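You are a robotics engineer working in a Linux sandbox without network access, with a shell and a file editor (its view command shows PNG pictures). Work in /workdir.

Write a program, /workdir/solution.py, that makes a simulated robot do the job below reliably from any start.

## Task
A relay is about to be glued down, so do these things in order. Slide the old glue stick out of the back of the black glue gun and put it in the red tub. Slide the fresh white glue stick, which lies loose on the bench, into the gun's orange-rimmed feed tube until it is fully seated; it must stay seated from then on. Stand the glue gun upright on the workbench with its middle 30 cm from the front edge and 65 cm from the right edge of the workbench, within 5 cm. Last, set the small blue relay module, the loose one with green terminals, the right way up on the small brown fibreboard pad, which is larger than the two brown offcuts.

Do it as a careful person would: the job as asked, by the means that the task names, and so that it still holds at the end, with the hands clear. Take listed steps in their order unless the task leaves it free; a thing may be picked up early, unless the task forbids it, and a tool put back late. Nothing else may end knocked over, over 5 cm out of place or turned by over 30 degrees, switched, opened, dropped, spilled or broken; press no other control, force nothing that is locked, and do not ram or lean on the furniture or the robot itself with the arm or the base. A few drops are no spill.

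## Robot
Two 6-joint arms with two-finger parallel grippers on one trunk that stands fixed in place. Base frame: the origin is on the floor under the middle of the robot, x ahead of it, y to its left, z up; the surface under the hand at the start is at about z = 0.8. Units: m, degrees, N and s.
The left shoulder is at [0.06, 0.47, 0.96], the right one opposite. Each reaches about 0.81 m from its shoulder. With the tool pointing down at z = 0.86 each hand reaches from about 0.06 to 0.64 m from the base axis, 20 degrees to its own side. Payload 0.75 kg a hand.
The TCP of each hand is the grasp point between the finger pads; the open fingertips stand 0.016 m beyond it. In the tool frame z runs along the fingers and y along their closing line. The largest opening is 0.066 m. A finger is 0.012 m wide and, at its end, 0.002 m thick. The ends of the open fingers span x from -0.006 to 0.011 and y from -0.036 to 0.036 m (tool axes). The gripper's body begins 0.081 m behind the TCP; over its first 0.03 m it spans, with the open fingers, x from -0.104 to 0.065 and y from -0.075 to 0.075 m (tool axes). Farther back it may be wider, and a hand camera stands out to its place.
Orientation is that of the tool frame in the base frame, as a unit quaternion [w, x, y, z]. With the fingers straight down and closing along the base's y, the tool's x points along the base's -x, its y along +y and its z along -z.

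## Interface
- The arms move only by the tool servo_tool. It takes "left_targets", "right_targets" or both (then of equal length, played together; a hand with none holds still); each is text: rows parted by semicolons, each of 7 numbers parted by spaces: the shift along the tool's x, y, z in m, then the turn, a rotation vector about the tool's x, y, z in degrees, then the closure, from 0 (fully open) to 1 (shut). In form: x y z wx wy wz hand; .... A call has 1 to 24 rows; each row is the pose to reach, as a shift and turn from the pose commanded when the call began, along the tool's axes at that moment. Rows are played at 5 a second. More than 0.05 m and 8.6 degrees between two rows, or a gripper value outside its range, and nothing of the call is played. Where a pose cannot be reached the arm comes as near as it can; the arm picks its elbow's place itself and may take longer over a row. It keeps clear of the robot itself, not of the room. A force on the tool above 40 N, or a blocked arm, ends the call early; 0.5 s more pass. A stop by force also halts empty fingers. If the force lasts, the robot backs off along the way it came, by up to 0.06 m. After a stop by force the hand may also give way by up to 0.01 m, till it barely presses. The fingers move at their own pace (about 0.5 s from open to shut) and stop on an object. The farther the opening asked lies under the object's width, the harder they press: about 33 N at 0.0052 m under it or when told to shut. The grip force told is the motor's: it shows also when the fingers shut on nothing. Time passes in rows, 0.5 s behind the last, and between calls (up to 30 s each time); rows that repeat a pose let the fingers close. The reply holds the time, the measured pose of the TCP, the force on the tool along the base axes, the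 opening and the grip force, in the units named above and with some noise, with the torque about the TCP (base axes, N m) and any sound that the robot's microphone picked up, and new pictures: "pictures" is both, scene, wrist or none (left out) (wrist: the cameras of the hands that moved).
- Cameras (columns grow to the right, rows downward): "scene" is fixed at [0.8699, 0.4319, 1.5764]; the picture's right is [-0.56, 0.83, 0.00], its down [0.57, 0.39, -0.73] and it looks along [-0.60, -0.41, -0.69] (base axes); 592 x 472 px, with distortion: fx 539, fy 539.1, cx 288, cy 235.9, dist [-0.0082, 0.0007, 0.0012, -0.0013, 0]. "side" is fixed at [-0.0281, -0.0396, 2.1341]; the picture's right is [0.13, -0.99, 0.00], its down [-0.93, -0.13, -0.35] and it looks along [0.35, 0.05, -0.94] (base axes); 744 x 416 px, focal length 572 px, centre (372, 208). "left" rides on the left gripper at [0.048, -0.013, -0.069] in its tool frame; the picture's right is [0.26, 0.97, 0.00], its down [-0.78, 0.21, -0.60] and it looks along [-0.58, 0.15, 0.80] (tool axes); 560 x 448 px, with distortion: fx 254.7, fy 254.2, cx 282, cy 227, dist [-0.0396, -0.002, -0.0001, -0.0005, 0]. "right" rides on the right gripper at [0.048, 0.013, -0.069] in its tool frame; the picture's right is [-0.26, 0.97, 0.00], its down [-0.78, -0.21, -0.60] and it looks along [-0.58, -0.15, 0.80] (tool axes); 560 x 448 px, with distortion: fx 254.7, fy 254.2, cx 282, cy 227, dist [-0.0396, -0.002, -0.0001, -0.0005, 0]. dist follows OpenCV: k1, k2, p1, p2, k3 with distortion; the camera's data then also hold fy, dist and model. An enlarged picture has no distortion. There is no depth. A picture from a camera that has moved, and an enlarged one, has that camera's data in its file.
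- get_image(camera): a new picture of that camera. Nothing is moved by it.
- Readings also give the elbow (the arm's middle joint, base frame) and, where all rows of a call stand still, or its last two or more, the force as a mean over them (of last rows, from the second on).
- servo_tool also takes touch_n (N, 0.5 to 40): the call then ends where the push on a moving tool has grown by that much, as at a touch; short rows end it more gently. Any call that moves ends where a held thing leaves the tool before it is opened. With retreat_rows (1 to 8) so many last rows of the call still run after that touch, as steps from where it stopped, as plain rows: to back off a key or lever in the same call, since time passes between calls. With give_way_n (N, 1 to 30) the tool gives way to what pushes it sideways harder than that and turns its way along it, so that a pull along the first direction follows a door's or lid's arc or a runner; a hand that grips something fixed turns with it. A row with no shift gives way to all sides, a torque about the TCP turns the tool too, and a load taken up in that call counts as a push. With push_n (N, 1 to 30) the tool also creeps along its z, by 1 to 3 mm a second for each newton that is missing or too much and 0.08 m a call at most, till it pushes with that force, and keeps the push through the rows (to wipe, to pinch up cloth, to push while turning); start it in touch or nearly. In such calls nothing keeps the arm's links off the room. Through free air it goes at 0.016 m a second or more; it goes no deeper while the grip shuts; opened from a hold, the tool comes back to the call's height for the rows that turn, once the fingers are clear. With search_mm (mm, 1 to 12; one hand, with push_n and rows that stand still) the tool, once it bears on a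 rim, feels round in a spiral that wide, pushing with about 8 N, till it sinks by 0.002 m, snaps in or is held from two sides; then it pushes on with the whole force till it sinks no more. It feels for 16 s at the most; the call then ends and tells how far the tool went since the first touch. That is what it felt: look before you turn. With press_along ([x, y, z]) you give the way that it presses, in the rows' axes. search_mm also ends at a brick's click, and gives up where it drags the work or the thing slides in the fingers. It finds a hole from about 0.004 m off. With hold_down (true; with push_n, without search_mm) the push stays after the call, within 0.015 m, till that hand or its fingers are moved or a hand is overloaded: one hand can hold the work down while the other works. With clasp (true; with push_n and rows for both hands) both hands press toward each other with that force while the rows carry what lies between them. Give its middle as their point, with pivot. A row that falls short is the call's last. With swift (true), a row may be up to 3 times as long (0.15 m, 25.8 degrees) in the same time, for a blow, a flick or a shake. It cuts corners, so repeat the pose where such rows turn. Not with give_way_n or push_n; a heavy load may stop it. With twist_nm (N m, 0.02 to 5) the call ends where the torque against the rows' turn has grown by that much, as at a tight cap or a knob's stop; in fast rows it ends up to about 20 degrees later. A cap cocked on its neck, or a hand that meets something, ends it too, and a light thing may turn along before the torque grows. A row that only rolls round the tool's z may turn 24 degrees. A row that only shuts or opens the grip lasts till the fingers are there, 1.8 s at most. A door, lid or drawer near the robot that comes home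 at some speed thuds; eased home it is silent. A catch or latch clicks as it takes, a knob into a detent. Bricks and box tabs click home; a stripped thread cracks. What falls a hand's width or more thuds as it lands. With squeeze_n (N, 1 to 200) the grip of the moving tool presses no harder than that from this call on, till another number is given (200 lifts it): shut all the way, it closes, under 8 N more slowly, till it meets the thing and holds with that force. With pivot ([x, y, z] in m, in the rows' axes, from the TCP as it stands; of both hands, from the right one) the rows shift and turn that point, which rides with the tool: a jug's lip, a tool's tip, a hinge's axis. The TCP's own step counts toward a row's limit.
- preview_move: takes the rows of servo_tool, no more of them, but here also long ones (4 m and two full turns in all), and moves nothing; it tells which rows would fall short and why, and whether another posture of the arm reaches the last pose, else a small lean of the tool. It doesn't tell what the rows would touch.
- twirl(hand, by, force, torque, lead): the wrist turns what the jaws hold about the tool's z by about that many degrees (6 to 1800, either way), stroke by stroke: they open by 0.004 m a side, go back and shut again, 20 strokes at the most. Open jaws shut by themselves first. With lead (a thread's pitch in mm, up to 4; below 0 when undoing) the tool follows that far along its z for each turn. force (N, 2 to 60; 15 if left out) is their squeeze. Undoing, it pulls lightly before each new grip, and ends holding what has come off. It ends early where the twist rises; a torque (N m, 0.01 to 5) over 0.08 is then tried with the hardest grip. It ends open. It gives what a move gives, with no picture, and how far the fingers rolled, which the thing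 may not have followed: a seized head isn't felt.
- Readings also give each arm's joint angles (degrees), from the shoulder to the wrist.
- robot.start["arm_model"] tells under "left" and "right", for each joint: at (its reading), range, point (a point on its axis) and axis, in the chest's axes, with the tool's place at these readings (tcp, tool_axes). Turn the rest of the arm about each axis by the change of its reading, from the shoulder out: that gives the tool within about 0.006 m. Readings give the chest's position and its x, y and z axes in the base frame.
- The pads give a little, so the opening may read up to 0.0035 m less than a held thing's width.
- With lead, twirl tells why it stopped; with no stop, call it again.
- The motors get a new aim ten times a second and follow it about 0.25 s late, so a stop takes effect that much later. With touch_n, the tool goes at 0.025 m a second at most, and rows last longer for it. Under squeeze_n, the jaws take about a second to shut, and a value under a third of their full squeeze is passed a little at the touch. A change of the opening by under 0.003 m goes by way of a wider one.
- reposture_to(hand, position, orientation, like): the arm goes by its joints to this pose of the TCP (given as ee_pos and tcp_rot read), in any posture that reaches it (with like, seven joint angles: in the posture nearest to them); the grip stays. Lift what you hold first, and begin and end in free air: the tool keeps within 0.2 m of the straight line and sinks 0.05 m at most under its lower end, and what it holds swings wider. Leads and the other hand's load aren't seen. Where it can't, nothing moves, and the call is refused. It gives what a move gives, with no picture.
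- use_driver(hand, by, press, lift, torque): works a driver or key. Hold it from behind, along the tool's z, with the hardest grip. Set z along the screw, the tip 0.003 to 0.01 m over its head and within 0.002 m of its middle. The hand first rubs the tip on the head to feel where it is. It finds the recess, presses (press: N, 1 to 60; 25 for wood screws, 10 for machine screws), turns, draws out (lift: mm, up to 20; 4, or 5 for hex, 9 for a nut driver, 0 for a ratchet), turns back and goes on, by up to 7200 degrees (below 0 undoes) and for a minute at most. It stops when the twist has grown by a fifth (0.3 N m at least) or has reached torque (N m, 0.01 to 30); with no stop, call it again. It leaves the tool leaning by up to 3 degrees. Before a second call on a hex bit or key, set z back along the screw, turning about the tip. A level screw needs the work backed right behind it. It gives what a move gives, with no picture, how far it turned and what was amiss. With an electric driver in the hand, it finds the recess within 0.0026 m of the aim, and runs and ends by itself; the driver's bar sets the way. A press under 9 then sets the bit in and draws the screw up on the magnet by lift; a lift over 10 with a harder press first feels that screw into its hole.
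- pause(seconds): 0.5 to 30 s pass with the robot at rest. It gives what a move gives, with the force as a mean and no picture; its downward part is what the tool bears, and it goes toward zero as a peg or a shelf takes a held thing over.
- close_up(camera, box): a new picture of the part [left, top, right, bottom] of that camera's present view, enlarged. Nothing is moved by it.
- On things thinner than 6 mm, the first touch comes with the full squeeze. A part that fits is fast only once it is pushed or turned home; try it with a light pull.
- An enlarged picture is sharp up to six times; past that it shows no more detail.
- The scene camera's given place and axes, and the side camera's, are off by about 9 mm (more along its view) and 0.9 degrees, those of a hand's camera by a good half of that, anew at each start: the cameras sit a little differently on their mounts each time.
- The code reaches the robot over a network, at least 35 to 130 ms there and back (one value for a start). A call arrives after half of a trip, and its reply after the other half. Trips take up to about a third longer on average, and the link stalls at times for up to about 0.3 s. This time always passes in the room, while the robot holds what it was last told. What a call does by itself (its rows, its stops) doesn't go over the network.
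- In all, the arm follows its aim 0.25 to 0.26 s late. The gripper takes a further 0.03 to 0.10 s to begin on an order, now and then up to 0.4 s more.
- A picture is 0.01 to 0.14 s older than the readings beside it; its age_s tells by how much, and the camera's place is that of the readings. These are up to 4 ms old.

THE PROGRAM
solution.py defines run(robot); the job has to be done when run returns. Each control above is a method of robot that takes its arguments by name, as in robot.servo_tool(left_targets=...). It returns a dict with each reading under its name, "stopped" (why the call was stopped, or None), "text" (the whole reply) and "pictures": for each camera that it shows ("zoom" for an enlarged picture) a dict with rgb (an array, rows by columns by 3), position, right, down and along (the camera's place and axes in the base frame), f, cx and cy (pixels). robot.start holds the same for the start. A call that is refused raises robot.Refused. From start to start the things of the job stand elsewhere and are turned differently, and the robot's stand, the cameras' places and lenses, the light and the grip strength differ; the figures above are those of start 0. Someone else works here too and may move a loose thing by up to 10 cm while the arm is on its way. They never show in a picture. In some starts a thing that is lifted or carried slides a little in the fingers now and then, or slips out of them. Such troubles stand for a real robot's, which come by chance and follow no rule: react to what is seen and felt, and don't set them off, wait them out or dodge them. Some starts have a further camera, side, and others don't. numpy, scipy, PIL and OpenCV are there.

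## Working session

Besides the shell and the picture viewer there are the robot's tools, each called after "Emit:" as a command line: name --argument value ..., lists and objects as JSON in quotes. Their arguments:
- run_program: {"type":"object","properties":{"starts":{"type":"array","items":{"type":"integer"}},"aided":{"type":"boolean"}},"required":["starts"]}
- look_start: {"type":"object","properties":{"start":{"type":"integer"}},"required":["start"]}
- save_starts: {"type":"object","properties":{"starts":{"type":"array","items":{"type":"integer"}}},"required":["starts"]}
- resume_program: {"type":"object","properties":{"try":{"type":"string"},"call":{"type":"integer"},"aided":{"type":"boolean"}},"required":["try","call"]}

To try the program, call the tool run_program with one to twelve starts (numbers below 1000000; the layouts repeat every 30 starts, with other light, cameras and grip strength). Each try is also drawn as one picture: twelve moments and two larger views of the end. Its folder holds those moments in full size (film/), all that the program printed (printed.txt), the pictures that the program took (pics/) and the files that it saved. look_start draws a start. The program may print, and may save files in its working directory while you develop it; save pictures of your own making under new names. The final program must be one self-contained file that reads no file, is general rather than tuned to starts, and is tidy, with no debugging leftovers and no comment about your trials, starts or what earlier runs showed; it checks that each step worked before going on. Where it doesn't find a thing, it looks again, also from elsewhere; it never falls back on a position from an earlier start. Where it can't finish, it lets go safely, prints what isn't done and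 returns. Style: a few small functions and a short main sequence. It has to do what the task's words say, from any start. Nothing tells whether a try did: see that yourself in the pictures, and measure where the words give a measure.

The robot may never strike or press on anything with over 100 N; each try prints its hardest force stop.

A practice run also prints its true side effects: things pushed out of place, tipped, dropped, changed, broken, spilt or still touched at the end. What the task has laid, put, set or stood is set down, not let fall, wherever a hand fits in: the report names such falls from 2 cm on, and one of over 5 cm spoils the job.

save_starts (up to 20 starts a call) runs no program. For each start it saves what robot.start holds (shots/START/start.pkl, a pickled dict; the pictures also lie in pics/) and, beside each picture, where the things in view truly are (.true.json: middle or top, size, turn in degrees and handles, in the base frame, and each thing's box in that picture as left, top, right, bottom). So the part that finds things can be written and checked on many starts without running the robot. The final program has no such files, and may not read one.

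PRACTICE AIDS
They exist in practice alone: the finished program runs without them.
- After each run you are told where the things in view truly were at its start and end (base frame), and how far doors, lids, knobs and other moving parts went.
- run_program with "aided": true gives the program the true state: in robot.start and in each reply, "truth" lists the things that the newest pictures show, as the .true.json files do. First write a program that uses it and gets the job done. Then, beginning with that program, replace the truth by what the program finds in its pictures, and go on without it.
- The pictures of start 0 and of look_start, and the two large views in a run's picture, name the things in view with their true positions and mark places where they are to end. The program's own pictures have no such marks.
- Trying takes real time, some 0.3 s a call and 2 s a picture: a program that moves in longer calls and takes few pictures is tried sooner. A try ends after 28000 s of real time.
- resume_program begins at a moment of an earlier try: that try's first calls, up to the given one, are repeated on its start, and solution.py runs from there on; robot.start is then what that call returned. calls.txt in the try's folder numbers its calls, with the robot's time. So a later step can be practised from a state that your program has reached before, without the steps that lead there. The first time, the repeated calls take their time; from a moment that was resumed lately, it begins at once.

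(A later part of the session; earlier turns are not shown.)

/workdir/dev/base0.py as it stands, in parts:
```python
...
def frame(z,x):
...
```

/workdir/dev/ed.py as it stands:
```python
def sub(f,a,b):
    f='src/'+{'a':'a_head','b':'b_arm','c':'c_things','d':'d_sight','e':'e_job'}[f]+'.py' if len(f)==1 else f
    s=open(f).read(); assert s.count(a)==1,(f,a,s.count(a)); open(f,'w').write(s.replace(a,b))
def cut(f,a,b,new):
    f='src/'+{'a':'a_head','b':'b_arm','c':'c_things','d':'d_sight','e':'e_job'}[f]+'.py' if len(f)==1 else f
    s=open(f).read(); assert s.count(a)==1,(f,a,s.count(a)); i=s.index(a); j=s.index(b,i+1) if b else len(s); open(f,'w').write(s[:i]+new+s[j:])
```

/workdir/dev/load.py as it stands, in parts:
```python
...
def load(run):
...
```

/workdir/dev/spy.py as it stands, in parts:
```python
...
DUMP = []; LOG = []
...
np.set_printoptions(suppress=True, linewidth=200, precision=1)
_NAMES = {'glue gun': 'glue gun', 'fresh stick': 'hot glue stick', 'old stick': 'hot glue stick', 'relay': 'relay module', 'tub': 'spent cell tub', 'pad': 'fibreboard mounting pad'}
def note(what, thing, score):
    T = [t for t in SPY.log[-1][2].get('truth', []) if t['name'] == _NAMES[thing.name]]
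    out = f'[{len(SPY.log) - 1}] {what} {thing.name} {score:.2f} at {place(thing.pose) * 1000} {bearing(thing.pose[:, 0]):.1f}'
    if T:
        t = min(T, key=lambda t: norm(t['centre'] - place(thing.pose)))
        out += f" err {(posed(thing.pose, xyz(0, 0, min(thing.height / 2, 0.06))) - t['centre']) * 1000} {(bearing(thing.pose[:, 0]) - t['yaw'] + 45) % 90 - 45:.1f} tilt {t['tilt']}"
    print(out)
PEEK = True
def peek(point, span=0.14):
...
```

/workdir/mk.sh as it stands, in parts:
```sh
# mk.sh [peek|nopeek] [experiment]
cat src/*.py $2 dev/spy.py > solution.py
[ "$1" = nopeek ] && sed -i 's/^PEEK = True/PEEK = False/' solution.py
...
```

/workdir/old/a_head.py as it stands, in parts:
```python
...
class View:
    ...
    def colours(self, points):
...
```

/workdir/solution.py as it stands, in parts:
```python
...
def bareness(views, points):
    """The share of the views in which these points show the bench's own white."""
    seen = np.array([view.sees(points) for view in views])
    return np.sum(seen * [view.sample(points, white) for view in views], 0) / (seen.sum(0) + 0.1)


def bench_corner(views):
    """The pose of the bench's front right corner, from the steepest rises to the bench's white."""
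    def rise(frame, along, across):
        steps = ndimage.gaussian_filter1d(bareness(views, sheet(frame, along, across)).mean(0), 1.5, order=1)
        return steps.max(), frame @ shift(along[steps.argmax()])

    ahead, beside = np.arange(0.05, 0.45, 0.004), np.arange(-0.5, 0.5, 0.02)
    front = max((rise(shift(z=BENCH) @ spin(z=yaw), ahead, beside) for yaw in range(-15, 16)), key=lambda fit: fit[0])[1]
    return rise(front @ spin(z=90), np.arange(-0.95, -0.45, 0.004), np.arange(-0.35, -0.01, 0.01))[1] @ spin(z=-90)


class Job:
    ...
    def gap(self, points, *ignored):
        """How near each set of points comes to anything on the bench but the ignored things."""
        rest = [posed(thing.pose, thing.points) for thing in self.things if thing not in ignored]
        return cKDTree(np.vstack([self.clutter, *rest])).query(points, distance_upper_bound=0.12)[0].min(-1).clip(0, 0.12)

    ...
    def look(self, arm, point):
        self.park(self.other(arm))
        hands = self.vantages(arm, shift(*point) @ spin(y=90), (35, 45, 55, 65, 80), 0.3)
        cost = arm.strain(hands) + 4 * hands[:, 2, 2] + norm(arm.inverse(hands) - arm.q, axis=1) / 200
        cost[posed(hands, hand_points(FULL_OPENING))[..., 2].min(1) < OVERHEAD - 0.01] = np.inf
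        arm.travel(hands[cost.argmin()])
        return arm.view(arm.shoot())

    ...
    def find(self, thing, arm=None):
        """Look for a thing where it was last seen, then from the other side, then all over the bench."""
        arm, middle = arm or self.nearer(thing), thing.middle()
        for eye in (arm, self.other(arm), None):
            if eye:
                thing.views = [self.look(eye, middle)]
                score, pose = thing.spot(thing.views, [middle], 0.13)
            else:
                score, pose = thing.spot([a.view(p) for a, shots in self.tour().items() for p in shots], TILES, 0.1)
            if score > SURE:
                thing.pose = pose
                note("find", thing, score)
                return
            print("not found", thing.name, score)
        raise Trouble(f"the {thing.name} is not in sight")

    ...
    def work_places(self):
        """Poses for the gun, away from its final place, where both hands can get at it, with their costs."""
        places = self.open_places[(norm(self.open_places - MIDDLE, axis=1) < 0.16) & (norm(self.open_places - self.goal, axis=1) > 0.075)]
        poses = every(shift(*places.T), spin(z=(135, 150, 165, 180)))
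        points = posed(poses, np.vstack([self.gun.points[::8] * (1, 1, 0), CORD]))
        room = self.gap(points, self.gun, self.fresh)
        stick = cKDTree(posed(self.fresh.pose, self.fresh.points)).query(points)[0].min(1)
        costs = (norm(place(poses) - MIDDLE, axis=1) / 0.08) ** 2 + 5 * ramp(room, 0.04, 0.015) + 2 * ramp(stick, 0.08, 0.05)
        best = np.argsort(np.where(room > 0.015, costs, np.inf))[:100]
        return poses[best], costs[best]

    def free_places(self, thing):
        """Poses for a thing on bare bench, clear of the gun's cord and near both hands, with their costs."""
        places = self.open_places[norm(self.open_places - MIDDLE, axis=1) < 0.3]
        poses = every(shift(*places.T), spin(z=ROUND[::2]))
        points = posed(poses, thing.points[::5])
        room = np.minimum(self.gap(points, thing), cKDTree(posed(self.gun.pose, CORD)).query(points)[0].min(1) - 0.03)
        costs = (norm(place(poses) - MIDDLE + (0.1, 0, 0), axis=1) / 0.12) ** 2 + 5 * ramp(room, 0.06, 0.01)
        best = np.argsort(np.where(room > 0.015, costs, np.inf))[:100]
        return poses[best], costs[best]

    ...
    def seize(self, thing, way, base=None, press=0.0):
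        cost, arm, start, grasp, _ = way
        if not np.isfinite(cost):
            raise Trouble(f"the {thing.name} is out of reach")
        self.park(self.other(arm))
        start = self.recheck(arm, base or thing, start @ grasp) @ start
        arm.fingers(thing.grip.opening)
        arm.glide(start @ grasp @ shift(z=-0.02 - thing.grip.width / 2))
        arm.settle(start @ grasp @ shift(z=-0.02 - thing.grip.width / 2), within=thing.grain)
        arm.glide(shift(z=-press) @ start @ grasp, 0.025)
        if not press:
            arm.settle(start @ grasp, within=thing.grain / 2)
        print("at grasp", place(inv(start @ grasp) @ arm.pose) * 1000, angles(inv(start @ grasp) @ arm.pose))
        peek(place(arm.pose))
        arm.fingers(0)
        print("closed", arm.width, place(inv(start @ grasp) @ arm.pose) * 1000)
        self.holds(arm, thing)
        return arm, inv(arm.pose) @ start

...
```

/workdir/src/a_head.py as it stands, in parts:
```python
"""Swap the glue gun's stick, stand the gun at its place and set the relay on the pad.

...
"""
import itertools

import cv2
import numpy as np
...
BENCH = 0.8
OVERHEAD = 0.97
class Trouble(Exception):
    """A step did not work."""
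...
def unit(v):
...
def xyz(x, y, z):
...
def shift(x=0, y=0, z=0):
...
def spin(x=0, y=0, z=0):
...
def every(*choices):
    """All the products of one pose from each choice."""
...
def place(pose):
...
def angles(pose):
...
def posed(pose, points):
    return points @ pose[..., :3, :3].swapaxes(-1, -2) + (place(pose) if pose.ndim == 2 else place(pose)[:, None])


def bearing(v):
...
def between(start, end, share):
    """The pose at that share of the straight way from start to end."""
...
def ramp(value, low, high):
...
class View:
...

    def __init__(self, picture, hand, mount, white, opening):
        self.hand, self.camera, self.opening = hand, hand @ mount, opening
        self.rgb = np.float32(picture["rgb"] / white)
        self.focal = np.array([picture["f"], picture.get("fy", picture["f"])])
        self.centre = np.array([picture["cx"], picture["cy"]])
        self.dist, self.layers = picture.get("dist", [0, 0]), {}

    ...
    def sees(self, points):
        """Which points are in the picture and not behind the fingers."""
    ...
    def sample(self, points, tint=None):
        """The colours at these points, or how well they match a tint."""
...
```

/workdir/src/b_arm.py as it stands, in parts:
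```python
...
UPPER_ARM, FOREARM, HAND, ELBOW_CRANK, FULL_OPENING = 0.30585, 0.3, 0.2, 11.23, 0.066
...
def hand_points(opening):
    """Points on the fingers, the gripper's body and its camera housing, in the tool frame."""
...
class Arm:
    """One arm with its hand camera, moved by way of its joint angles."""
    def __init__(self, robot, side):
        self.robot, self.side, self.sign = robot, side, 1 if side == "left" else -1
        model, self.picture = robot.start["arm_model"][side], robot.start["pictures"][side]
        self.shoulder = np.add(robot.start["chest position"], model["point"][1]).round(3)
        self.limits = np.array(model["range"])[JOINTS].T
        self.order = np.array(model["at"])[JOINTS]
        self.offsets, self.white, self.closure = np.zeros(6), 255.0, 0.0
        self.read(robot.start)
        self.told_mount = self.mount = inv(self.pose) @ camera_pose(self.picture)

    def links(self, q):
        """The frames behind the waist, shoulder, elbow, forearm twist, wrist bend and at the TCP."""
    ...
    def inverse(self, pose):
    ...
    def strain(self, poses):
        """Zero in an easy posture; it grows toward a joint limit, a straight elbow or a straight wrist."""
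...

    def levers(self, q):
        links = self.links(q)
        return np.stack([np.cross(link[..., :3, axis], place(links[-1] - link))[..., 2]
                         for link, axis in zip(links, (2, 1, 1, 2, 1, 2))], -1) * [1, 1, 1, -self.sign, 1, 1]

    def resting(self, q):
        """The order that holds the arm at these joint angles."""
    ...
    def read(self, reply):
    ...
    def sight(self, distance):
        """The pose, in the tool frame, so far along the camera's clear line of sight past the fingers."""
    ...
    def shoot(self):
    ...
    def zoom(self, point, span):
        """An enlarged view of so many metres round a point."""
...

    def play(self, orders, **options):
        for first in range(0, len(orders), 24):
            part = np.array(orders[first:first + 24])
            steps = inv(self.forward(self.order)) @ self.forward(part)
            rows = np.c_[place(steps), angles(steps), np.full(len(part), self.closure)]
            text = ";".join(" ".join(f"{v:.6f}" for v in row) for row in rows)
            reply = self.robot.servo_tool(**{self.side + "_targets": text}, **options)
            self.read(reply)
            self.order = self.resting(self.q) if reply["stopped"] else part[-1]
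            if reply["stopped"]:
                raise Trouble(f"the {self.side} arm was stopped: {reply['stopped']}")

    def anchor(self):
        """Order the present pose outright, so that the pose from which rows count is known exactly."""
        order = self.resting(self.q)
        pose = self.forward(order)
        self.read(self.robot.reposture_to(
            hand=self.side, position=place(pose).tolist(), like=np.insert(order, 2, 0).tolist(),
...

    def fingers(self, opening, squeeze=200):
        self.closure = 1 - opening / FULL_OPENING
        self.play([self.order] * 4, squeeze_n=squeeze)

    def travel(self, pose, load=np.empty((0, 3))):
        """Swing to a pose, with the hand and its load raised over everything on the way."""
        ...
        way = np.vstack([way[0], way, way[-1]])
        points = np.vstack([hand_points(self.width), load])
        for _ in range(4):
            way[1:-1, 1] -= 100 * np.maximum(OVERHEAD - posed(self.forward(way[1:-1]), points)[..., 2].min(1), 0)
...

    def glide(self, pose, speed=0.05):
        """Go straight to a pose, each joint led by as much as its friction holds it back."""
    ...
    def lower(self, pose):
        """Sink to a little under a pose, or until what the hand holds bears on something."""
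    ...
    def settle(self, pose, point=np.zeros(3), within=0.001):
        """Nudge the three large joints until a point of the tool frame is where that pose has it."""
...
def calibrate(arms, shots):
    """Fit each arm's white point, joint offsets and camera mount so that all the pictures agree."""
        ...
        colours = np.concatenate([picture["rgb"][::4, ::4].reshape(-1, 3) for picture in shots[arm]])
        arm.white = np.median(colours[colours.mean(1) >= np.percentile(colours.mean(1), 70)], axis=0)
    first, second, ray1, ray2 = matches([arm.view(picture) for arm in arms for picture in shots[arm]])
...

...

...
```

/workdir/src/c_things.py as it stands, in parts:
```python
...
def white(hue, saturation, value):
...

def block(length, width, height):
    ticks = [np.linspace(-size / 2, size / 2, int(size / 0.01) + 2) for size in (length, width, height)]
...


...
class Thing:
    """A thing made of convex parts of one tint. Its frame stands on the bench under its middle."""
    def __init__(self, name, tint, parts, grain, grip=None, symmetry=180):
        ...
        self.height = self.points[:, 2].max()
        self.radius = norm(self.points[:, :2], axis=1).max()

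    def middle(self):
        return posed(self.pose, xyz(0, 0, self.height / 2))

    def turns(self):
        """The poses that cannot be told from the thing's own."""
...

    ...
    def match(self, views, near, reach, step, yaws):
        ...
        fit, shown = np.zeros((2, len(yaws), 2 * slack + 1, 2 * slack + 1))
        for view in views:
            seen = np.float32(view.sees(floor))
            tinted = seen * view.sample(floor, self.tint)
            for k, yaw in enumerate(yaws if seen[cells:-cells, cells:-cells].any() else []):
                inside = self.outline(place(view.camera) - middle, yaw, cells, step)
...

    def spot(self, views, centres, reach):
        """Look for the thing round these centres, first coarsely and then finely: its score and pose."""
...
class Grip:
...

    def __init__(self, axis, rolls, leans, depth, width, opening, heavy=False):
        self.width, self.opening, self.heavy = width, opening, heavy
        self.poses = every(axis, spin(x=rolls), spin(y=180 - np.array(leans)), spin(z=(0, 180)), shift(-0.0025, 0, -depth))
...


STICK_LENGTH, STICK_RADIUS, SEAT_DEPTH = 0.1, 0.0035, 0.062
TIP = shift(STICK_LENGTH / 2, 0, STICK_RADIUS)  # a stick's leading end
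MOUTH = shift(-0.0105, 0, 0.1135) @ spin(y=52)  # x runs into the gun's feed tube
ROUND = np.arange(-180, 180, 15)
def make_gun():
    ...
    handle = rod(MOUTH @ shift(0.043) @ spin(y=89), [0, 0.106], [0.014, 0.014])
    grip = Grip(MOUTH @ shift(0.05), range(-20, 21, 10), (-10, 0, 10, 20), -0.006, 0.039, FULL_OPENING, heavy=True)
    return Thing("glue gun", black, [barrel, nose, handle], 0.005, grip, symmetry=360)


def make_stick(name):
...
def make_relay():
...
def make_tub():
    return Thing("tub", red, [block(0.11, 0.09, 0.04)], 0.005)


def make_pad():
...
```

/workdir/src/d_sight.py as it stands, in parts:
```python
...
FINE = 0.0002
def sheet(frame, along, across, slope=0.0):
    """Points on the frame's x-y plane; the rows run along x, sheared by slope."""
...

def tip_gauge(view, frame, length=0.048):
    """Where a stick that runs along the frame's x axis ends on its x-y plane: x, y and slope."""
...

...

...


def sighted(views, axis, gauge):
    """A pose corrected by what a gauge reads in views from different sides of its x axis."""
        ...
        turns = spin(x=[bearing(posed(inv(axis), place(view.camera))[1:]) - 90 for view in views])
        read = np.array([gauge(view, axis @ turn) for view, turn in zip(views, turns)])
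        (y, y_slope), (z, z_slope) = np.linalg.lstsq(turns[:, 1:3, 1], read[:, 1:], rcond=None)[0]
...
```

View /workdir/v.png

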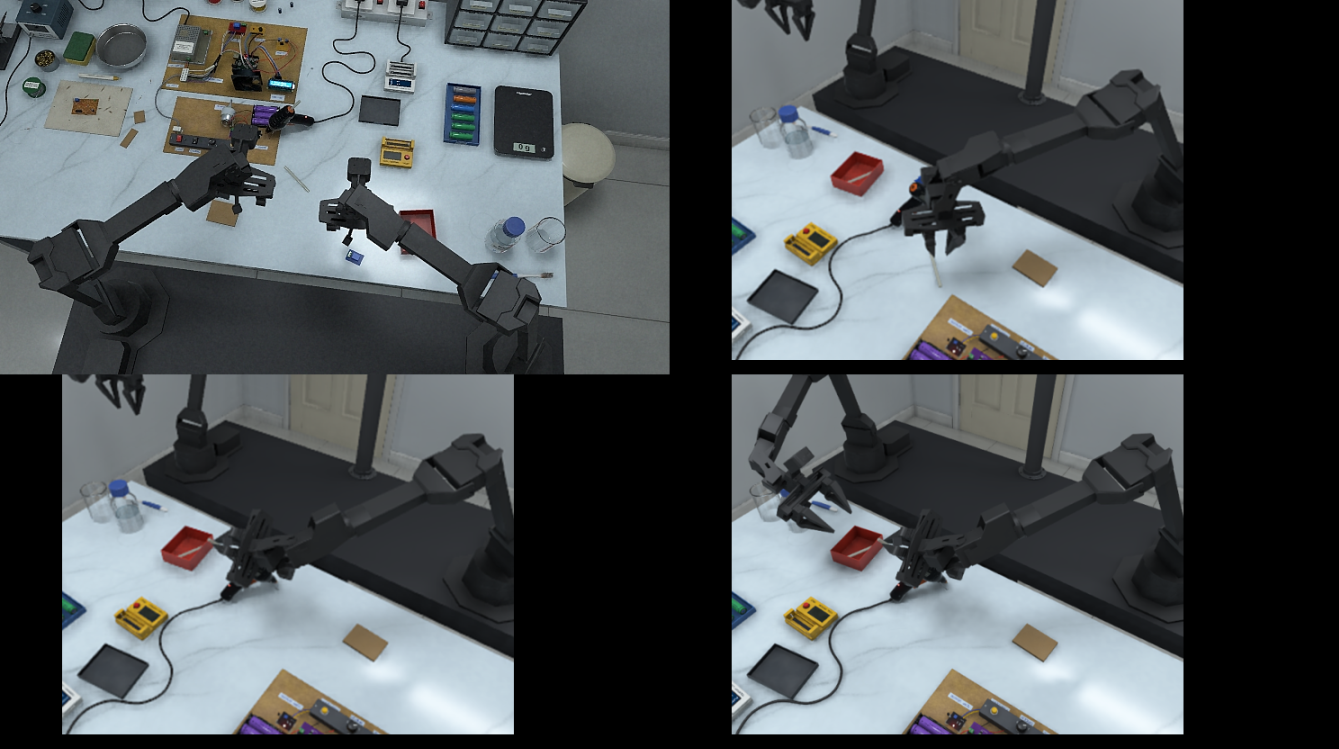

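```bash
cd /workdir && rm -rf old && cp -r src old && python - <<'E'
exec(open('dev/ed.py').read())
sub('a','import itertools\n','import itertools\nfrom collections import namedtuple\n')
sub('a','np.float32(picture["rgb"] / white)','np.float32(np.minimum(picture["rgb"] / white, 255 / np.max(white)))')
sub('a','place(pose)[:, None])','place(pose)[..., None, :])')
sub('b','''        arm.white = np.median(colours[colours.mean(1) >=''','''        colours = colours[colours.max(1) < 248]
        arm.white = np.median(colours[colours.mean(1) >=''')
sub('b','''        self.read(robot.start)
''','''        self.other = self.load = self.held = None
        self.read(robot.start)
''')
sub('b','''    def travel(self, pose, load=np.empty((0, 3))):''','''    def travel(self, pose):''')
sub('b','''        points = np.vstack([hand_points(self.width), load])
''','''        points = self.hull()
''')
sub('b','''    def levers(self, q):''','''    def hull(self):
        """Points on the hand and on its load, in the tool frame."""
        return np.vstack([hand_points(self.width), *(posed(self.held, self.load.points[::5]) if self.load else [])])

    def body(self, q):
        """Points on the forearm, the hand and its load at these joint angles."""
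        _, _, elbow, _, wrist, hand = self.links(q)
        line = xyz(0, 0, np.linspace(0, FOREARM, 9))
        return np.concatenate([posed(elbow, line), posed(wrist, line[:3]), posed(hand, self.hull())], -2)

    def levers(self, q):''')
sub('b','''                raise Trouble(f"the {self.side} arm was stopped: {reply['stopped']}")
''','''                raise Trouble(f"the {self.side} arm was stopped: {reply['stopped']}")
            if self.load and not self.holding():
                raise Trouble(f"the {self.load.name} is not in the fingers")

    def holding(self):
        return bool(self.load) and abs(self.width / self.load.grip.width - 1) < 0.6
''')
sub('b','''    def fingers(self, opening, squeeze=200):
        self.closure = 1 - opening / FULL_OPENING
        self.play([self.order] * 4, squeeze_n=squeeze)''','''    def fingers(self, opening):
        self.closure = max(1 - opening / FULL_OPENING, 0)
        self.play([self.order] * 4)''')
sub('b','def play(self, orders, **options):','def play(self, orders):')
sub('b','"_targets": text}, **options)','"_targets": text})')
sub('c','''        self.radius = norm(self.points[:, :2], axis=1).max()
''','''        self.radius = norm(self.points[:, :2], axis=1).max()
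        self.decoy, self.views = None, []
''')
sub('c','''        for view in views:
            seen = np.float32(view.sees(floor))
            tinted = seen * view.sample(floor, self.tint)
''','''        apart = self.decoy.distance(floor) > 0.008 if self.decoy else True
        for view in views:
            seen = np.float32(view.sees(floor))
            tinted = seen * apart * view.sample(floor, self.tint)
''')
sub('c','''    def turns(self):''','''    def distance(self, points):
        return cKDTree(posed(self.pose, self.points)).query(points, distance_upper_bound=0.1)[0]

    def turns(self):''')
sub('c',''', opening, heavy=False):
        self.width, self.opening, self.heavy = width, opening, heavy''',''', opening):
        self.width, self.opening = width, opening''')
sub('c','FULL_OPENING, heavy=True)','FULL_OPENING)')
sub('c','''    return Thing("tub", red, [block(0.11, 0.09, 0.04)], 0.005)''','''    solid = block(0.11, 0.09, 0.04)
    return Thing("tub", red, [solid[np.any(abs(solid - (0, 0, 0.04)) > (0.054, 0.044, 0.039), 1)]], 0.005)''')
cut('d','def tip_gauge','def sighted','''def end_gauge(view, frame, behind, ahead):
    """Where a stick that runs along the frame's x axis ends on its x-y plane: x, y and slope."""
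    across, radius = np.arange(-0.024, 0.024, FINE), round(STICK_RADIUS / FINE)

    def edges(along, slope):
        change = ndimage.gaussian_filter(view.sample(sheet(frame, along, across, slope)), (1.5, 2, 0), order=(1, 0, 0))
        strength = ndimage.maximum_filter1d(np.tanh(norm(change, axis=2) / 0.04), 3, axis=0)
        return np.sqrt(strength[2 * radius:] * strength[:-2 * radius])

    slopes = np.arange(-0.3, 0.3, 0.006)
    scores = np.array([edges(np.arange(-behind, 0, 0.001), slope).mean(1) for slope in slopes])
    k, row = np.unravel_index(scores.argmax(), scores.shape)
    along = np.arange(-behind, ahead, 0.0005)
    end = along[np.cumsum(np.minimum(edges(along, slopes[k])[row] / scores.max(), 1) - 0.55).argmax()]
    say("      gauge", round(scores.max(), 2), np.array([end, across[row + radius], slopes[k] * 0.0573]) * 1000)
    return end, across[row + radius], slopes[k]


''')
sub('d','def sighted(views, axis, gauge):','def sighted(views, axis, gauge, *limits):')
sub('d','gauge(view, axis @ turn)','gauge(view, axis @ turn, *limits)')
E
cat > src/e_job.py <<'E'
# ---------------------------------------------------------------- planning

MIDDLE = np.array([0.42, 0.02, BENCH])  # both hands work well here
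CORD = xyz(np.arange(-0.18, -0.07, 0.01), 0, 0.005)  # in the gun's frame
LIFT = 0.03
Way = namedtuple("Way", "cost arm start grasp goal low")


def vantages(arm, axis, slants, distances):
    """Hand poses that look at a pose from all round its x axis and slantwise along it, with their strain."""
    hands = every(axis, spin(x=ROUND), spin(y=180 - np.array(slants)), spin(z=ROUND[::2]), inv(arm.sight(distances)))
    costs = arm.strain(hands) + 15 * norm(place(hands - axis), axis=1)
    return hands[np.isfinite(costs)], costs[np.isfinite(costs)]


class Scene:
    """The arms, what lies where, and the easiest ways among it."""

    def __init__(self, robot):
        self.arms = left, right = Arm(robot, "left"), Arm(robot, "right")
        left.other, right.other = right, left
        self.gun, self.relay, self.tub, self.pad = make_gun(), make_relay(), make_tub(), make_pad()
        self.old, self.fresh = make_stick("old stick"), make_stick("fresh stick")
        self.old.decoy, self.fresh.decoy = self.fresh, self.tub
        self.things = [self.gun, self.tub, self.fresh, self.relay, self.pad]
        self.goal = self.clutter = self.top = None

    def gap(self, points, *ignored):
        """How near each set of points comes to anything on the bench but the ignored things."""
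        rest = [posed(thing.pose, thing.points) for thing in self.things if thing not in ignored]
        return cKDTree(np.vstack([self.clutter, *rest])).query(points, distance_upper_bound=0.06)[0].min(-1)

    def effort(self, arm, hands, opening, *ignored):
        """The strain of hand poses and of getting there, with a charge for coming near anything."""
        cost = arm.strain(hands) + (arm.strain(shift(z=0.05) @ hands) + arm.strain(hands @ shift(z=-0.1))) / 2
        points = posed(hands[np.isfinite(cost)], hand_points(opening))
        room = np.minimum(self.gap(points, *ignored), points[:, 20:, 2].min(1) - BENCH)
        cost[np.isfinite(cost)] += np.where(room > 0.008, 3 * ramp(room, 0.025, 0.008), np.inf)
        return cost

    def table(self, arm, thing, starts, goals, base):
        """The cost of taking a thing up and putting it down, by grasp, start and goal."""
        grip = thing.grip
        up = self.effort(arm, starts @ grip.poses[:, None], grip.opening, thing) + grip.costs[:, None]
        return up[..., None] + self.effort(arm, goals @ grip.poses[:, None], grip.opening, thing, base)[:, None]

    def plan(self, thing, starts, goals, costs=0.0, base=None):
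        """The easiest way for a thing from a start to a goal, low over the bench where that is free."""
        ways = []
        for arm in self.arms:
            table = self.table(arm, thing, starts, goals, base) + costs
            best = np.unravel_index(np.argsort(table, None)[:200], table.shape)
            grasp, start, goal = thing.grip.poses[best[0]], starts[best[1]], goals[best[2]]
            path = shift(z=LIFT) @ [between(start @ grasp, goal @ grasp, share) for share in np.linspace(0, 1, 12)]
            extra = self.effort(arm, path, thing.grip.width, thing, base).mean(0)
            low = (extra < 6) & (self.gap(posed(path @ inv(grasp), thing.points[::5]), thing, base).min(0) > 0.007)
            ways += map(Way, table[best] + np.where(low, extra, 6), itertools.repeat(arm), start, grasp, goal, low)
        return min(ways, key=lambda way: way.cost)

    def easiest(self, arm, goals, costs=0.0):
        """The goal to which the arm can best bring its load."""
        costs = costs + self.effort(arm, goals @ inv(arm.held), arm.load.grip.opening, arm.load)
        if not np.isfinite(costs.min()):
            raise Trouble(f"there is no place in reach for the {arm.load.name}")
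        return goals[costs.argmin()]

    def work_places(self):
        """Poses for the gun, away from its final place, where both hands can get at it, with their costs."""
        places = self.top[(norm(self.top - MIDDLE, axis=1) < 0.12) & (norm(self.top - self.goal, axis=1) > 0.075)]
        poses = every(shift(*places.T), spin(z=(165, 180)))
        room = self.gap(posed(poses, np.vstack([self.gun.points[::8] * (1, 1, 0), CORD])), self.gun, self.fresh)
        costs = (norm(place(poses) - MIDDLE, axis=1) / 0.06) ** 2 + 5 * ramp(room, 0.04, 0.015)
        return poses, np.where(room > 0.015, costs, np.inf)

    def free_places(self, thing):
        """Poses for a thing on bare bench, clear of the gun's cord and near both hands, with their costs."""
        poses = every(shift(*self.top[norm(self.top - MIDDLE, axis=1) < 0.3][::3].T), spin(z=ROUND[::2]))
        points = posed(poses, thing.points[::5])
        room = np.minimum(self.gap(points, thing), cKDTree(posed(self.gun.pose, CORD)).query(points)[0].min(1) - 0.03)
        room = np.minimum(room, points[..., 0].min(1) - self.top[:, 0].min())
        costs = (norm(place(poses) - MIDDLE + (0.08, 0, 0), axis=1) / 0.15) ** 2 + 6 * ramp(room, 0.06, 0.01)
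        best = np.argsort(np.where(room > 0.02, costs, np.inf))[:150]
        return poses[best], costs[best]

    def stopovers(self, thing, goals, base=None):
        """Free places for a thing, with their costs and those of going on from there to a goal."""
        places, costs = self.free_places(thing)
        return places, costs + np.min([self.table(arm, thing, places, goals, base) for arm in self.arms], (0, 1, 3))

    def tub_places(self):
        turns = spin(z=[way + skew for way in (0, 180) for skew in (-32, 32)])
        return every(self.tub.pose @ shift(z=0.019), turns, spin(y=13), spin(x=ROUND), shift(0.003, 0, -STICK_RADIUS))

    def seats(self, depth=SEAT_DEPTH, rolls=ROUND):
        return every(self.gun.pose @ MOUTH @ shift(depth), spin(x=rolls), inv(TIP))

    def watch_places(self, arm):
        """Two poses from which this arm sees the feed tube's mouth from different sides, past the other arm."""
        mouth, other = self.gun.pose @ MOUTH, cKDTree(arm.other.body(arm.other.q))
        hands, costs = vantages(arm, mouth, (20, 30, 40), (0.22, 0.28))
        eyes, q = place(hands @ arm.mount), arm.inverse(hands)
        screen = cKDTree(posed(arm.other.pose, hand_points(arm.other.width)))
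        costs += 10 * ramp(screen.query(np.linspace(posed(mouth, xyz(-0.03, 0, 0)), eyes, 16)[4:])[0].min(0), 0.05, 0.02)
        costs += 10 * ramp(arm.body(q)[..., 2].min(1), OVERHEAD, OVERHEAD - 0.1)

        def crowding(start, end):
            way = np.linspace(start, end, 5)
            room = other.query(arm.body(way.reshape(-1, 6)), distance_upper_bound=0.1)[0].min(1)
            return 20 * ramp(room.reshape(way.shape[:-1]).min(0), 0.09, 0.02) ** 2

        costs += crowding(q, q)
        best = np.argsort(costs)[:240:4]
        sides = unit(posed(inv(mouth), eyes[best])[:, 1:])
        pairs = costs[best] + (costs[best] + crowding(arm.q, q[best]) + norm(q[best] - arm.q, axis=1) / 500)[:, None]
        pairs += 8 * (sides @ sides.T) ** 4 + crowding(q[best], q[best, None]) + norm(q[best] - q[best, None], axis=2) / 200
        say("watch cost", pairs.min().round(1), "cos", (sides @ sides.T).flat[pairs.argmin()].round(2))
        return hands[best[list(np.unravel_index(pairs.argmin(), pairs.shape))]]


# ---------------------------------------------------------------- looking

# Hand places for looking over the bench: x, y (to the arm's own side), z, yaw (outward), lean.
SURVEY = [(0.27, 0.1, 1.1, -10, 0), (0.33, 0.12, 1.02, -100, 0), (0.47, 0.15, 1.04, -70, 20),
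          (0.48, 0.06, 1.03, -25, 35), (0.35, 0.2, 0.99, 25, 25), (0.43, 0.22, 1.1, 5, 3), (0.27, 0.46, 1.12, 0, 0)]
TILES = list(itertools.product((0.3, 0.48, 0.66), np.arange(-0.45, 0.5, 0.18)))
SURE = 0.3


def visit(arm, x, y, z, yaw, lean):
    pose = shift(x, arm.sign * y, z) @ spin(z=arm.sign * yaw) @ spin(y=180 - lean)
    if norm(place(arm.pose - pose)) > 0.05:
        arm.travel(pose)
    return arm


def park(*arms):
    for arm in arms:
        visit(arm, *SURVEY[-1]).anchor()


def tour(arms):
    park(*arms)
    return {arm: [visit(arm, *stop).shoot() for stop in SURVEY] for arm in arms}


def bareness(views, points):
    """The share of the views in which these points show the bench's own white."""
    seen = np.array([view.sees(points) for view in views])
    return np.sum(seen * [view.sample(points, white) for view in views], 0) / (seen.sum(0) + 0.1)


def bench_corner(views):
    """The pose of the bench's front right corner, from the steepest rises to the bench's white."""
    def rise(frame, along, across):
        steps = ndimage.gaussian_filter1d(bareness(views, sheet(frame, along, across)).mean(0), 1.5, order=1)
        return steps.max(), frame @ shift(along[steps.argmax()])

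    ahead, beside = np.arange(0.05, 0.45, 0.004), np.arange(-0.5, 0.5, 0.02)
    front = max((rise(shift(z=BENCH) @ spin(z=yaw), ahead, beside) for yaw in range(-15, 16)), key=lambda fit: fit[0])[1]
    return rise(front @ spin(z=90), np.arange(-0.95, -0.45, 0.004), np.arange(-0.35, -0.01, 0.01))[1] @ spin(z=-90)


def nearer(scene, thing):
    return min(scene.arms, key=lambda arm: norm(arm.shoulder - place(thing.pose)))


def look(arm, point, slants=(35, 45, 55, 65, 80)):
    park(arm.other)
    hands, costs = vantages(arm, shift(*point) @ spin(y=90), slants, (0.3, 0.4, 0.55))
    high = posed(hands, arm.hull())[..., 2].min(1) > OVERHEAD - 0.01
    costs += 4 * hands[:, 2, 2] + norm(arm.inverse(hands) - arm.q, axis=1) / 200
    if high.any():
        arm.travel(hands[high][costs[high].argmin()])
    return arm.view(arm.shoot())


def find(scene, thing):
    """Look for a thing where it was last seen, then from the other side, then all over the bench."""
    for arm in (nearer(scene, thing), nearer(scene, thing).other, None):
        if arm:
            thing.views = [look(arm, thing.middle())]
            score, pose = thing.spot(thing.views, [thing.middle()], 0.13)
        else:
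            thing.views = [eye.view(picture) for eye, shots in tour(scene.arms).items() for picture in shots]
            score, pose = thing.spot(thing.views, TILES, 0.1)
        if score > SURE:
            thing.pose = pose
            note("find", thing, score)
            return
        say("not found", thing.name, score)
    raise Trouble(f"the {thing.name} is not in sight")


def confirm(arm, thing, hand):
    """Take a close look at a thing with the hand turned so: is it still there? Its pose is refined."""
    arm.travel(shift(*thing.middle() - place(hand @ arm.sight(0.2))) @ hand)
    before, view = thing.pose, arm.view(arm.shoot())
    score, pose = thing.spot([view], [place(before)], 0.02)
    if score < SURE / 2 or norm(place(pose - before)) > 0.015:
        say("not confirmed", thing.name, score, place(pose - before) * 1000)
        return False
    thing.pose = thing.spot([view, *thing.views], [place(pose)], 0.005)[1] if thing.height > 0.05 else pose
    thing.pose = min(thing.turns(), key=lambda turn: norm(turn - before))
    note("confirm", thing, score)
    return norm(angles(inv(before) @ thing.pose)) < 15


def watch_tube(scene, arm):
    """Enlarged views of the feed tube from two sides; the gun's place is corrected by its rim."""
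    mouth, views = scene.gun.pose @ MOUTH, []
    for hand in scene.watch_places(arm):
        arm.travel(hand)
        views.append(arm.zoom(posed(mouth, xyz(-0.028, 0, 0)), 0.11))
    DUMP.append((views, mouth, arm.other.pose @ arm.other.held @ TIP if arm.other.load else None))
    scene.gun.pose = shift(*place(sighted(views, mouth, ring_gauge) - mouth)) @ scene.gun.pose
    note("rim", scene.gun, 0)
    return views


def stick_depth(scene):
    """How deep a stick is in the feed tube; zero if there is none."""
    find(scene, scene.gun)
    park(nearer(scene, scene.gun).other)
    views = watch_tube(scene, nearer(scene, scene.gun))
    outward = scene.gun.pose @ MOUTH @ spin(z=180)
    rear = inv(outward) @ sighted(views, outward @ shift(STICK_LENGTH - SEAT_DEPTH), end_gauge, 0.028, 0.04)
    foot = rear @ shift(-place(rear)[0])
    say("rear", place(rear) * 1000, angles(rear), "foot", place(foot) * 1000)
    return STICK_LENGTH - place(rear)[0] if norm(place(foot)) < 0.003 and norm(angles(rear)) < 8 else 0


# ---------------------------------------------------------------- handling

def seize(thing, way, holder=None):
    """Close the fingers on a thing that lies loose or sticks in a holder."""
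    arm, seen = way.arm, holder or thing
    if not np.isfinite(way.cost):
        raise Trouble(f"the {thing.name} is out of reach")
    park(arm.other)
    start = inv(seen.pose) @ way.start
    if not confirm(arm, seen, way.start @ way.grasp):
        raise Trouble(f"the {seen.name} is no longer where it was")
    hand = seen.pose @ start @ way.grasp
    before = hand @ shift(z=-0.02 - thing.grip.width / 2)
    arm.fingers(thing.grip.opening)
    arm.glide(before)
    arm.settle(before, within=thing.grain)
    if seen.height < 0.01:
        arm.glide(shift(z=-0.005) @ hand, 0.025)
    else:
        arm.glide(hand, 0.025)
        arm.settle(hand, within=thing.grain / 2)
    peek(place(arm.pose))
    arm.load, arm.held = thing, inv(arm.pose) @ hand @ inv(way.grasp)
    arm.fingers(0)
    say("closed", thing.name, arm.side, round(way.cost, 1), way.low, arm.width, place(inv(hand) @ arm.pose) * 1000)
    return arm


def release(arm):
    """Ease off, open the fingers a little at a time and draw the hand back."""
    opening, arm.load = arm.load.grip.opening if arm.load else arm.width, None
    arm.play(np.linspace(arm.order, arm.resting(arm.q), 4))
    arm.fingers(min(arm.width + 0.008, opening))
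    arm.fingers(opening)
    arm.glide(arm.pose @ shift(z=-0.06))
    arm.fingers(FULL_OPENING)


def put(arm, goal, low=False):
    end = goal @ inv(arm.held)
    over = shift(z=LIFT if low else 0.045) @ end
    if low:
        arm.glide(over, 0.07)
    else:
        arm.travel(over)
    arm.settle(over, within=0.004)
    arm.lower(end)
    arm.load.pose = goal
    say("down", arm.width, place(arm.pose - end) * 1000)
    peek(place(arm.pose), 0.2)
    release(arm)


def lift(thing, way):
    arm = seize(thing, way)
    arm.glide(shift(z=LIFT) @ arm.pose, 0.03)
    return arm


def move(thing, way):
    put(lift(thing, way), way.goal, way.low)


def way_for(scene, thing, goals, base=None):
    """The way for a loose thing to a goal; if no one arm can well do that, it is first moved part of the way."""
    find(scene, thing)
    way = scene.plan(thing, thing.turns(), goals, 0, base)
    if way.cost > 8:
        first = scene.plan(thing, thing.turns(), *scene.stopovers(thing, goals, base))
        say("direct", way.cost, "stopover", first.cost)
        if first.cost + 9 < way.cost:
            move(thing, first)
            find(scene, thing)
            return scene.plan(thing, thing.turns(), goals, 0, base)
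    return way


def thread(scene, arm, roll):
    """Line the held stick up with the feed tube by the other hand's camera and put its tip in."""
    def hand(depth):
        return scene.seats(depth, roll)[0] @ inv(arm.held)

    arm.travel(hand(-0.03))
    for _ in range(5):
        arm.glide(hand(-0.022), 0.02)
        views, tip = watch_tube(scene, arm.other), arm.pose @ arm.held @ TIP
        error = inv(tip) @ sighted(views, tip, end_gauge, 0.045, 0.012)
        arm.held = arm.held @ TIP @ error @ inv(TIP)
        say("tip fix", place(error) * 1000, angles(error))
        if norm(place(error)) < 0.004:
            arm.glide(hand(-0.007), 0.015)
            for depth in (-0.005, -0.003, -0.001, 0.001):
                arm.settle(hand(depth), place(arm.held @ TIP), 0.0004)
                say("   step", depth, place(inv(scene.gun.pose @ MOUTH) @ arm.pose @ arm.held @ TIP) * 1000)
            arm.glide(hand(0.009), 0.01)
            mouth = scene.gun.pose @ MOUTH
            mouth = sighted([arm.other.zoom(place(mouth), 0.08)], mouth, ring_gauge)
            say("   entered", place(inv(mouth) @ arm.pose @ arm.held @ TIP) * 1000)
            if place(inv(mouth) @ arm.pose @ arm.held @ TIP)[0] > 0.003:
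                return
    raise Trouble("the fresh stick does not find the feed tube")


def slide(arm, length):
    """Move the held stick along its own axis."""
    arm.glide(arm.pose @ arm.held @ shift(length) @ inv(arm.held), 0.02)


def let_go(scene):
    """Set down whatever is still held and bring both hands clear."""
    for arm in sorted(scene.arms, key=lambda arm: arm.closure):
        arm.anchor()
        if arm.load:
            arm.load.pose = arm.pose @ arm.held
        if arm.holding() and arm.load is scene.gun:
            put(arm, shift(*place(arm.load.pose)[:2], BENCH) @ spin(z=bearing(arm.load.pose[:, 0])), low=True)
        elif arm.holding():
            slide(arm, -0.07 * (scene.gun.distance(place(arm.load.pose @ TIP)) < 0.03))
            put(arm, scene.easiest(arm, *scene.free_places(arm.load)))
        elif arm.closure or place(arm.pose)[2] < OVERHEAD - 0.05:
            release(arm)
        park(arm)


# ---------------------------------------------------------------- the steps
# Each step looks first: it returns True if it sees its work done, and otherwise takes it further.

def survey(scene):
    """find the bench and the things on it"""
    shots = tour(scene.arms)
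    say(calibrate(scene.arms, shots))
    views = [arm.view(picture) for arm in scene.arms for picture in shots[arm]]
    corner = bench_corner(views)
    top = sheet(corner, np.arange(0.02, 0.6, 0.01), np.arange(0.02, 1.2, 0.01))
    taken = top[ndimage.binary_opening(bareness(views, top) < 0.3, np.ones((2, 2)))]
    for thing in scene.things:
        score, thing.pose = thing.spot(views, TILES, 0.1)
        note("survey", thing, score)
        if score < SURE:
            find(scene, thing)
        taken = taken[cKDTree(posed(thing.pose, thing.points)[:, :2]).query(taken[:, :2])[0] > 0.025 + thing.height / 3]
    scene.clutter = np.vstack([taken + (0, 0, height) for height in (0, 0.02, 0.04)])
    scene.goal, scene.top = posed(corner, xyz(0.3, 0.65, 0)), top[::2, ::2].reshape(-1, 3)
    return True


def side_seats(scene):
    """Poses of a seated stick that a hand holds from the side, leaving the view from above free."""
    return scene.seats(rolls=ROUND[abs(abs(ROUND) - 80) < 45])


def fetch_gun(scene):
    """bring the glue gun within reach of both hands"""
    gun, fresh = scene.gun, scene.fresh
    find(scene, gun)
    if norm(place(gun.pose) - MIDDLE) < 0.13 and gun.pose[0, 0] < -0.8:
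        return True
    way = scene.plan(gun, gun.turns(), *scene.work_places(), fresh)
    if fresh.distance(posed(way.goal, np.vstack([gun.points * (1, 1, 0), CORD]))).min() < 0.05:
        gun.pose = way.goal
        places, gun.pose = scene.stopovers(fresh, side_seats(scene)), way.start
        find(scene, fresh)
        move(fresh, scene.plan(fresh, fresh.turns(), *places))
    move(gun, way)
    return False


def discard_old(scene):
    """slide the old stick out of the gun and put it in the tub"""
    old, tub = scene.old, scene.tub
    if old.pose is not None:
        find(scene, tub)
        inside = sheet(tub.pose @ shift(z=0.005), np.arange(-0.05, 0.05, 0.001), np.arange(-0.04, 0.04, 0.001))
        share = look(nearer(scene, tub), tub.middle(), (85, 90)).sample(inside, pale).mean()
        say("in tub", share)
        if share > 0.02:
            return True
    depth = stick_depth(scene)
    if depth:
        arm = seize(old, scene.plan(old, scene.seats(depth), scene.tub_places()), scene.gun)
        slide(arm, -depth - 0.013)
    elif old.pose is not None:
        arm = lift(old, way_for(scene, old, scene.tub_places()))
    else:
        raise Trouble("no stick is seen in the gun")
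    for _ in range(3):
        if confirm(arm, tub, scene.easiest(arm, scene.tub_places()) @ inv(arm.held)):
            break
        find(scene, tub)
        park(arm.other)
    put(arm, scene.easiest(arm, scene.tub_places()))
    return False


def feed_fresh(scene):
    """slide the fresh stick into the feed tube until it is seated"""
    fresh, depth = scene.fresh, stick_depth(scene)
    if depth > SEAT_DEPTH - 0.003:
        return True
    if depth:
        arm = seize(fresh, scene.plan(fresh, scene.seats(depth), scene.seats()), scene.gun)
    else:
        way = way_for(scene, fresh, side_seats(scene))
        arm = lift(fresh, way)
        thread(scene, arm, angles(inv(scene.gun.pose @ MOUTH) @ way.goal)[0])
    slide(arm, SEAT_DEPTH + TEST - place(inv(scene.gun.pose @ MOUTH) @ arm.pose @ arm.held @ TIP)[0])
    note("slid", scene.gun, 0)
    release(arm)
    return False


def stand_gun(scene):
    """stand the glue gun at its place"""
    gun = scene.gun
    find(scene, gun)
    if norm(place(gun.pose) - scene.goal) < 0.025:
        scene.fresh.pose = scene.seats()[0]
        return True
    move(gun, scene.plan(gun, gun.turns(), every(shift(*scene.goal), spin(z=(150, 165, 180))), 0, scene.fresh))
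    return False


def set_relay(scene):
    """set the relay on the pad"""
    relay, pad = scene.relay, scene.pad
    find(scene, pad)
    if norm(place(relay.pose - pad.pose)) < 0.1:
        find(scene, relay)
        say("on pad", place(inv(pad.pose) @ relay.pose) * 1000)
        if norm(place(relay.pose - pad.pose)) < 0.012:
            return True
    move(relay, way_for(scene, relay, every(pad.pose @ shift(z=pad.height), spin(z=ROUND)), pad))
    return False


def check_seat(scene):
    """keep the fresh stick seated"""
    return stick_depth(scene) > SEAT_DEPTH - 0.003


def achieve(robot, scene, step):
    """Repeat a step until it is seen to be done, letting go after every mishap."""
    for _ in range(8):
        try:
            if step(scene):
                return True
        except (Trouble, robot.Refused) as trouble:
            print(f"While trying to {step.__doc__}: {trouble}")
            try:
                let_go(scene)
            except (Trouble, robot.Refused) as trouble:
                print("let go:", trouble)
                let_go(scene)
    return False


TEST = 0


def run(robot):
    scene = Scene(robot)
    steps = [survey, fetch_gun, discard_old, feed_fresh, stand_gun, set_relay, check_seat]
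    while steps and achieve(robot, scene, steps[0]):
        steps.pop(0)
    let_go(scene)
    for step in steps:
        print("Not done:", step.__doc__)
E
python - <<'E'
exec(open('dev/ed.py').read())
sub('c','''def block(''','''def pale(hue, saturation, value):
    return ramp(value, 0.25, 0.35) * ramp(saturation, 0.4, 0.3)


def block(''')
f='dev/spy.py'
sub(f,'    print(out)\n','''    say(out)
_F = open('say.txt', 'w'); _print = print
def say(*a): _print(*a, file=_F, flush=True)
def print(*a): say('!!', len(SPY.log) - 1, *a); _print(len(SPY.log) - 1, *a)
''')
E
cat dev/t_plan2.py
```

```text
__name__='x'; exec(open('dev/t_plan.py').read())
for run in ('runs/007_start7','runs/007_start9')[:1]:
    L,arms,shots=load(run); J=Job(types.SimpleNamespace(start=L[0][2])); J.arms=arms
    if not os.path.exists('dev/cl.pkl'): J.survey(shots); print(J.goal*1000); pickle.dump((J.goal,J.clutter,J.open_places),open('dev/cl.pkl','wb'))
g0,c0,o0=pickle.load(open('dev/cl.pkl','rb'))
def d(w,th):
    if not np.isfinite(w[0]): return 'NONE         '
    g=w[3]; return f"{w[1].side[0]} {w[0]:4.1f} l{np.degrees(np.arcsin(g[0,2])):3.0f}{'+' if g[0,0]>0 else '-'}"
for s in range(30):
    for th,p in zip((J.gun,J.fresh,J.relay,J.tub,J.pad),layout(s)): th.pose=p
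    J.goal=place(J.gun.pose)-(0.109,0.131,0); J.clutter=c0+J.goal-g0; J.open_places=o0+J.goal-g0; t=time.time()
    w=J.plan(J.gun,J.gun.turns(),*J.work_places(),J.fresh); J.gun.pose=w[4]
    out=f"{s:2d} gun {d(w,J.gun)} {place(w[4])[:2]} {bearing(w[4][:,0])%360:.0f}"
    dist=cKDTree(posed(J.fresh.pose,J.fresh.points)).query(posed(J.gun.pose,np.vstack([J.gun.points*(1,1,0),CORD])))[0].min()
    w=J.plan(J.fresh,J.fresh.turns(),J.seats(0.0),0,J.gun)
    if dist<0.05 or w[0]>8:
        w=J.plan(J.fresh,J.fresh.turns(),*J.free_places(J.fresh)); out+=f" aside {d(w,0)}"
        if np.isfinite(w[0]): J.fresh.pose=w[4]; out+=f" {place(w[4])[:2]}"
    w=J.plan(J.old,J.seats(SEAT_DEPTH),J.tub_places(),0,J.tub); out+=f" old {d(w,0)}"
    w=J.plan(J.fresh,J.fresh.turns(),J.seats(0.0),0,J.gun); out+=f" fresh {d(w,0)}"
    if np.isfinite(w[0]):
        a=w[1]; a.pose=w[4]@w[3]; a.width=0.007; H=J.watch_places(J.other(a)); m=inv(J.gun.pose@MOUTH)
        ph=lambda p:round(90-bearing(posed(m,p)[1:]))
        out+=f" phi {ph(place(a.pose))} watch {J.watch_cost:.1f} {[ph(place(h@a.mount)) for h in H]}"
    w=J.plan(J.relay,J.relay.turns(),every(J.pad.pose@shift(z=0.006),spin(z=ROUND)),0,J.pad); out+=f" relay {d(w,0)}"
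    print(out,f'{time.time()-t:.0f}s')
```

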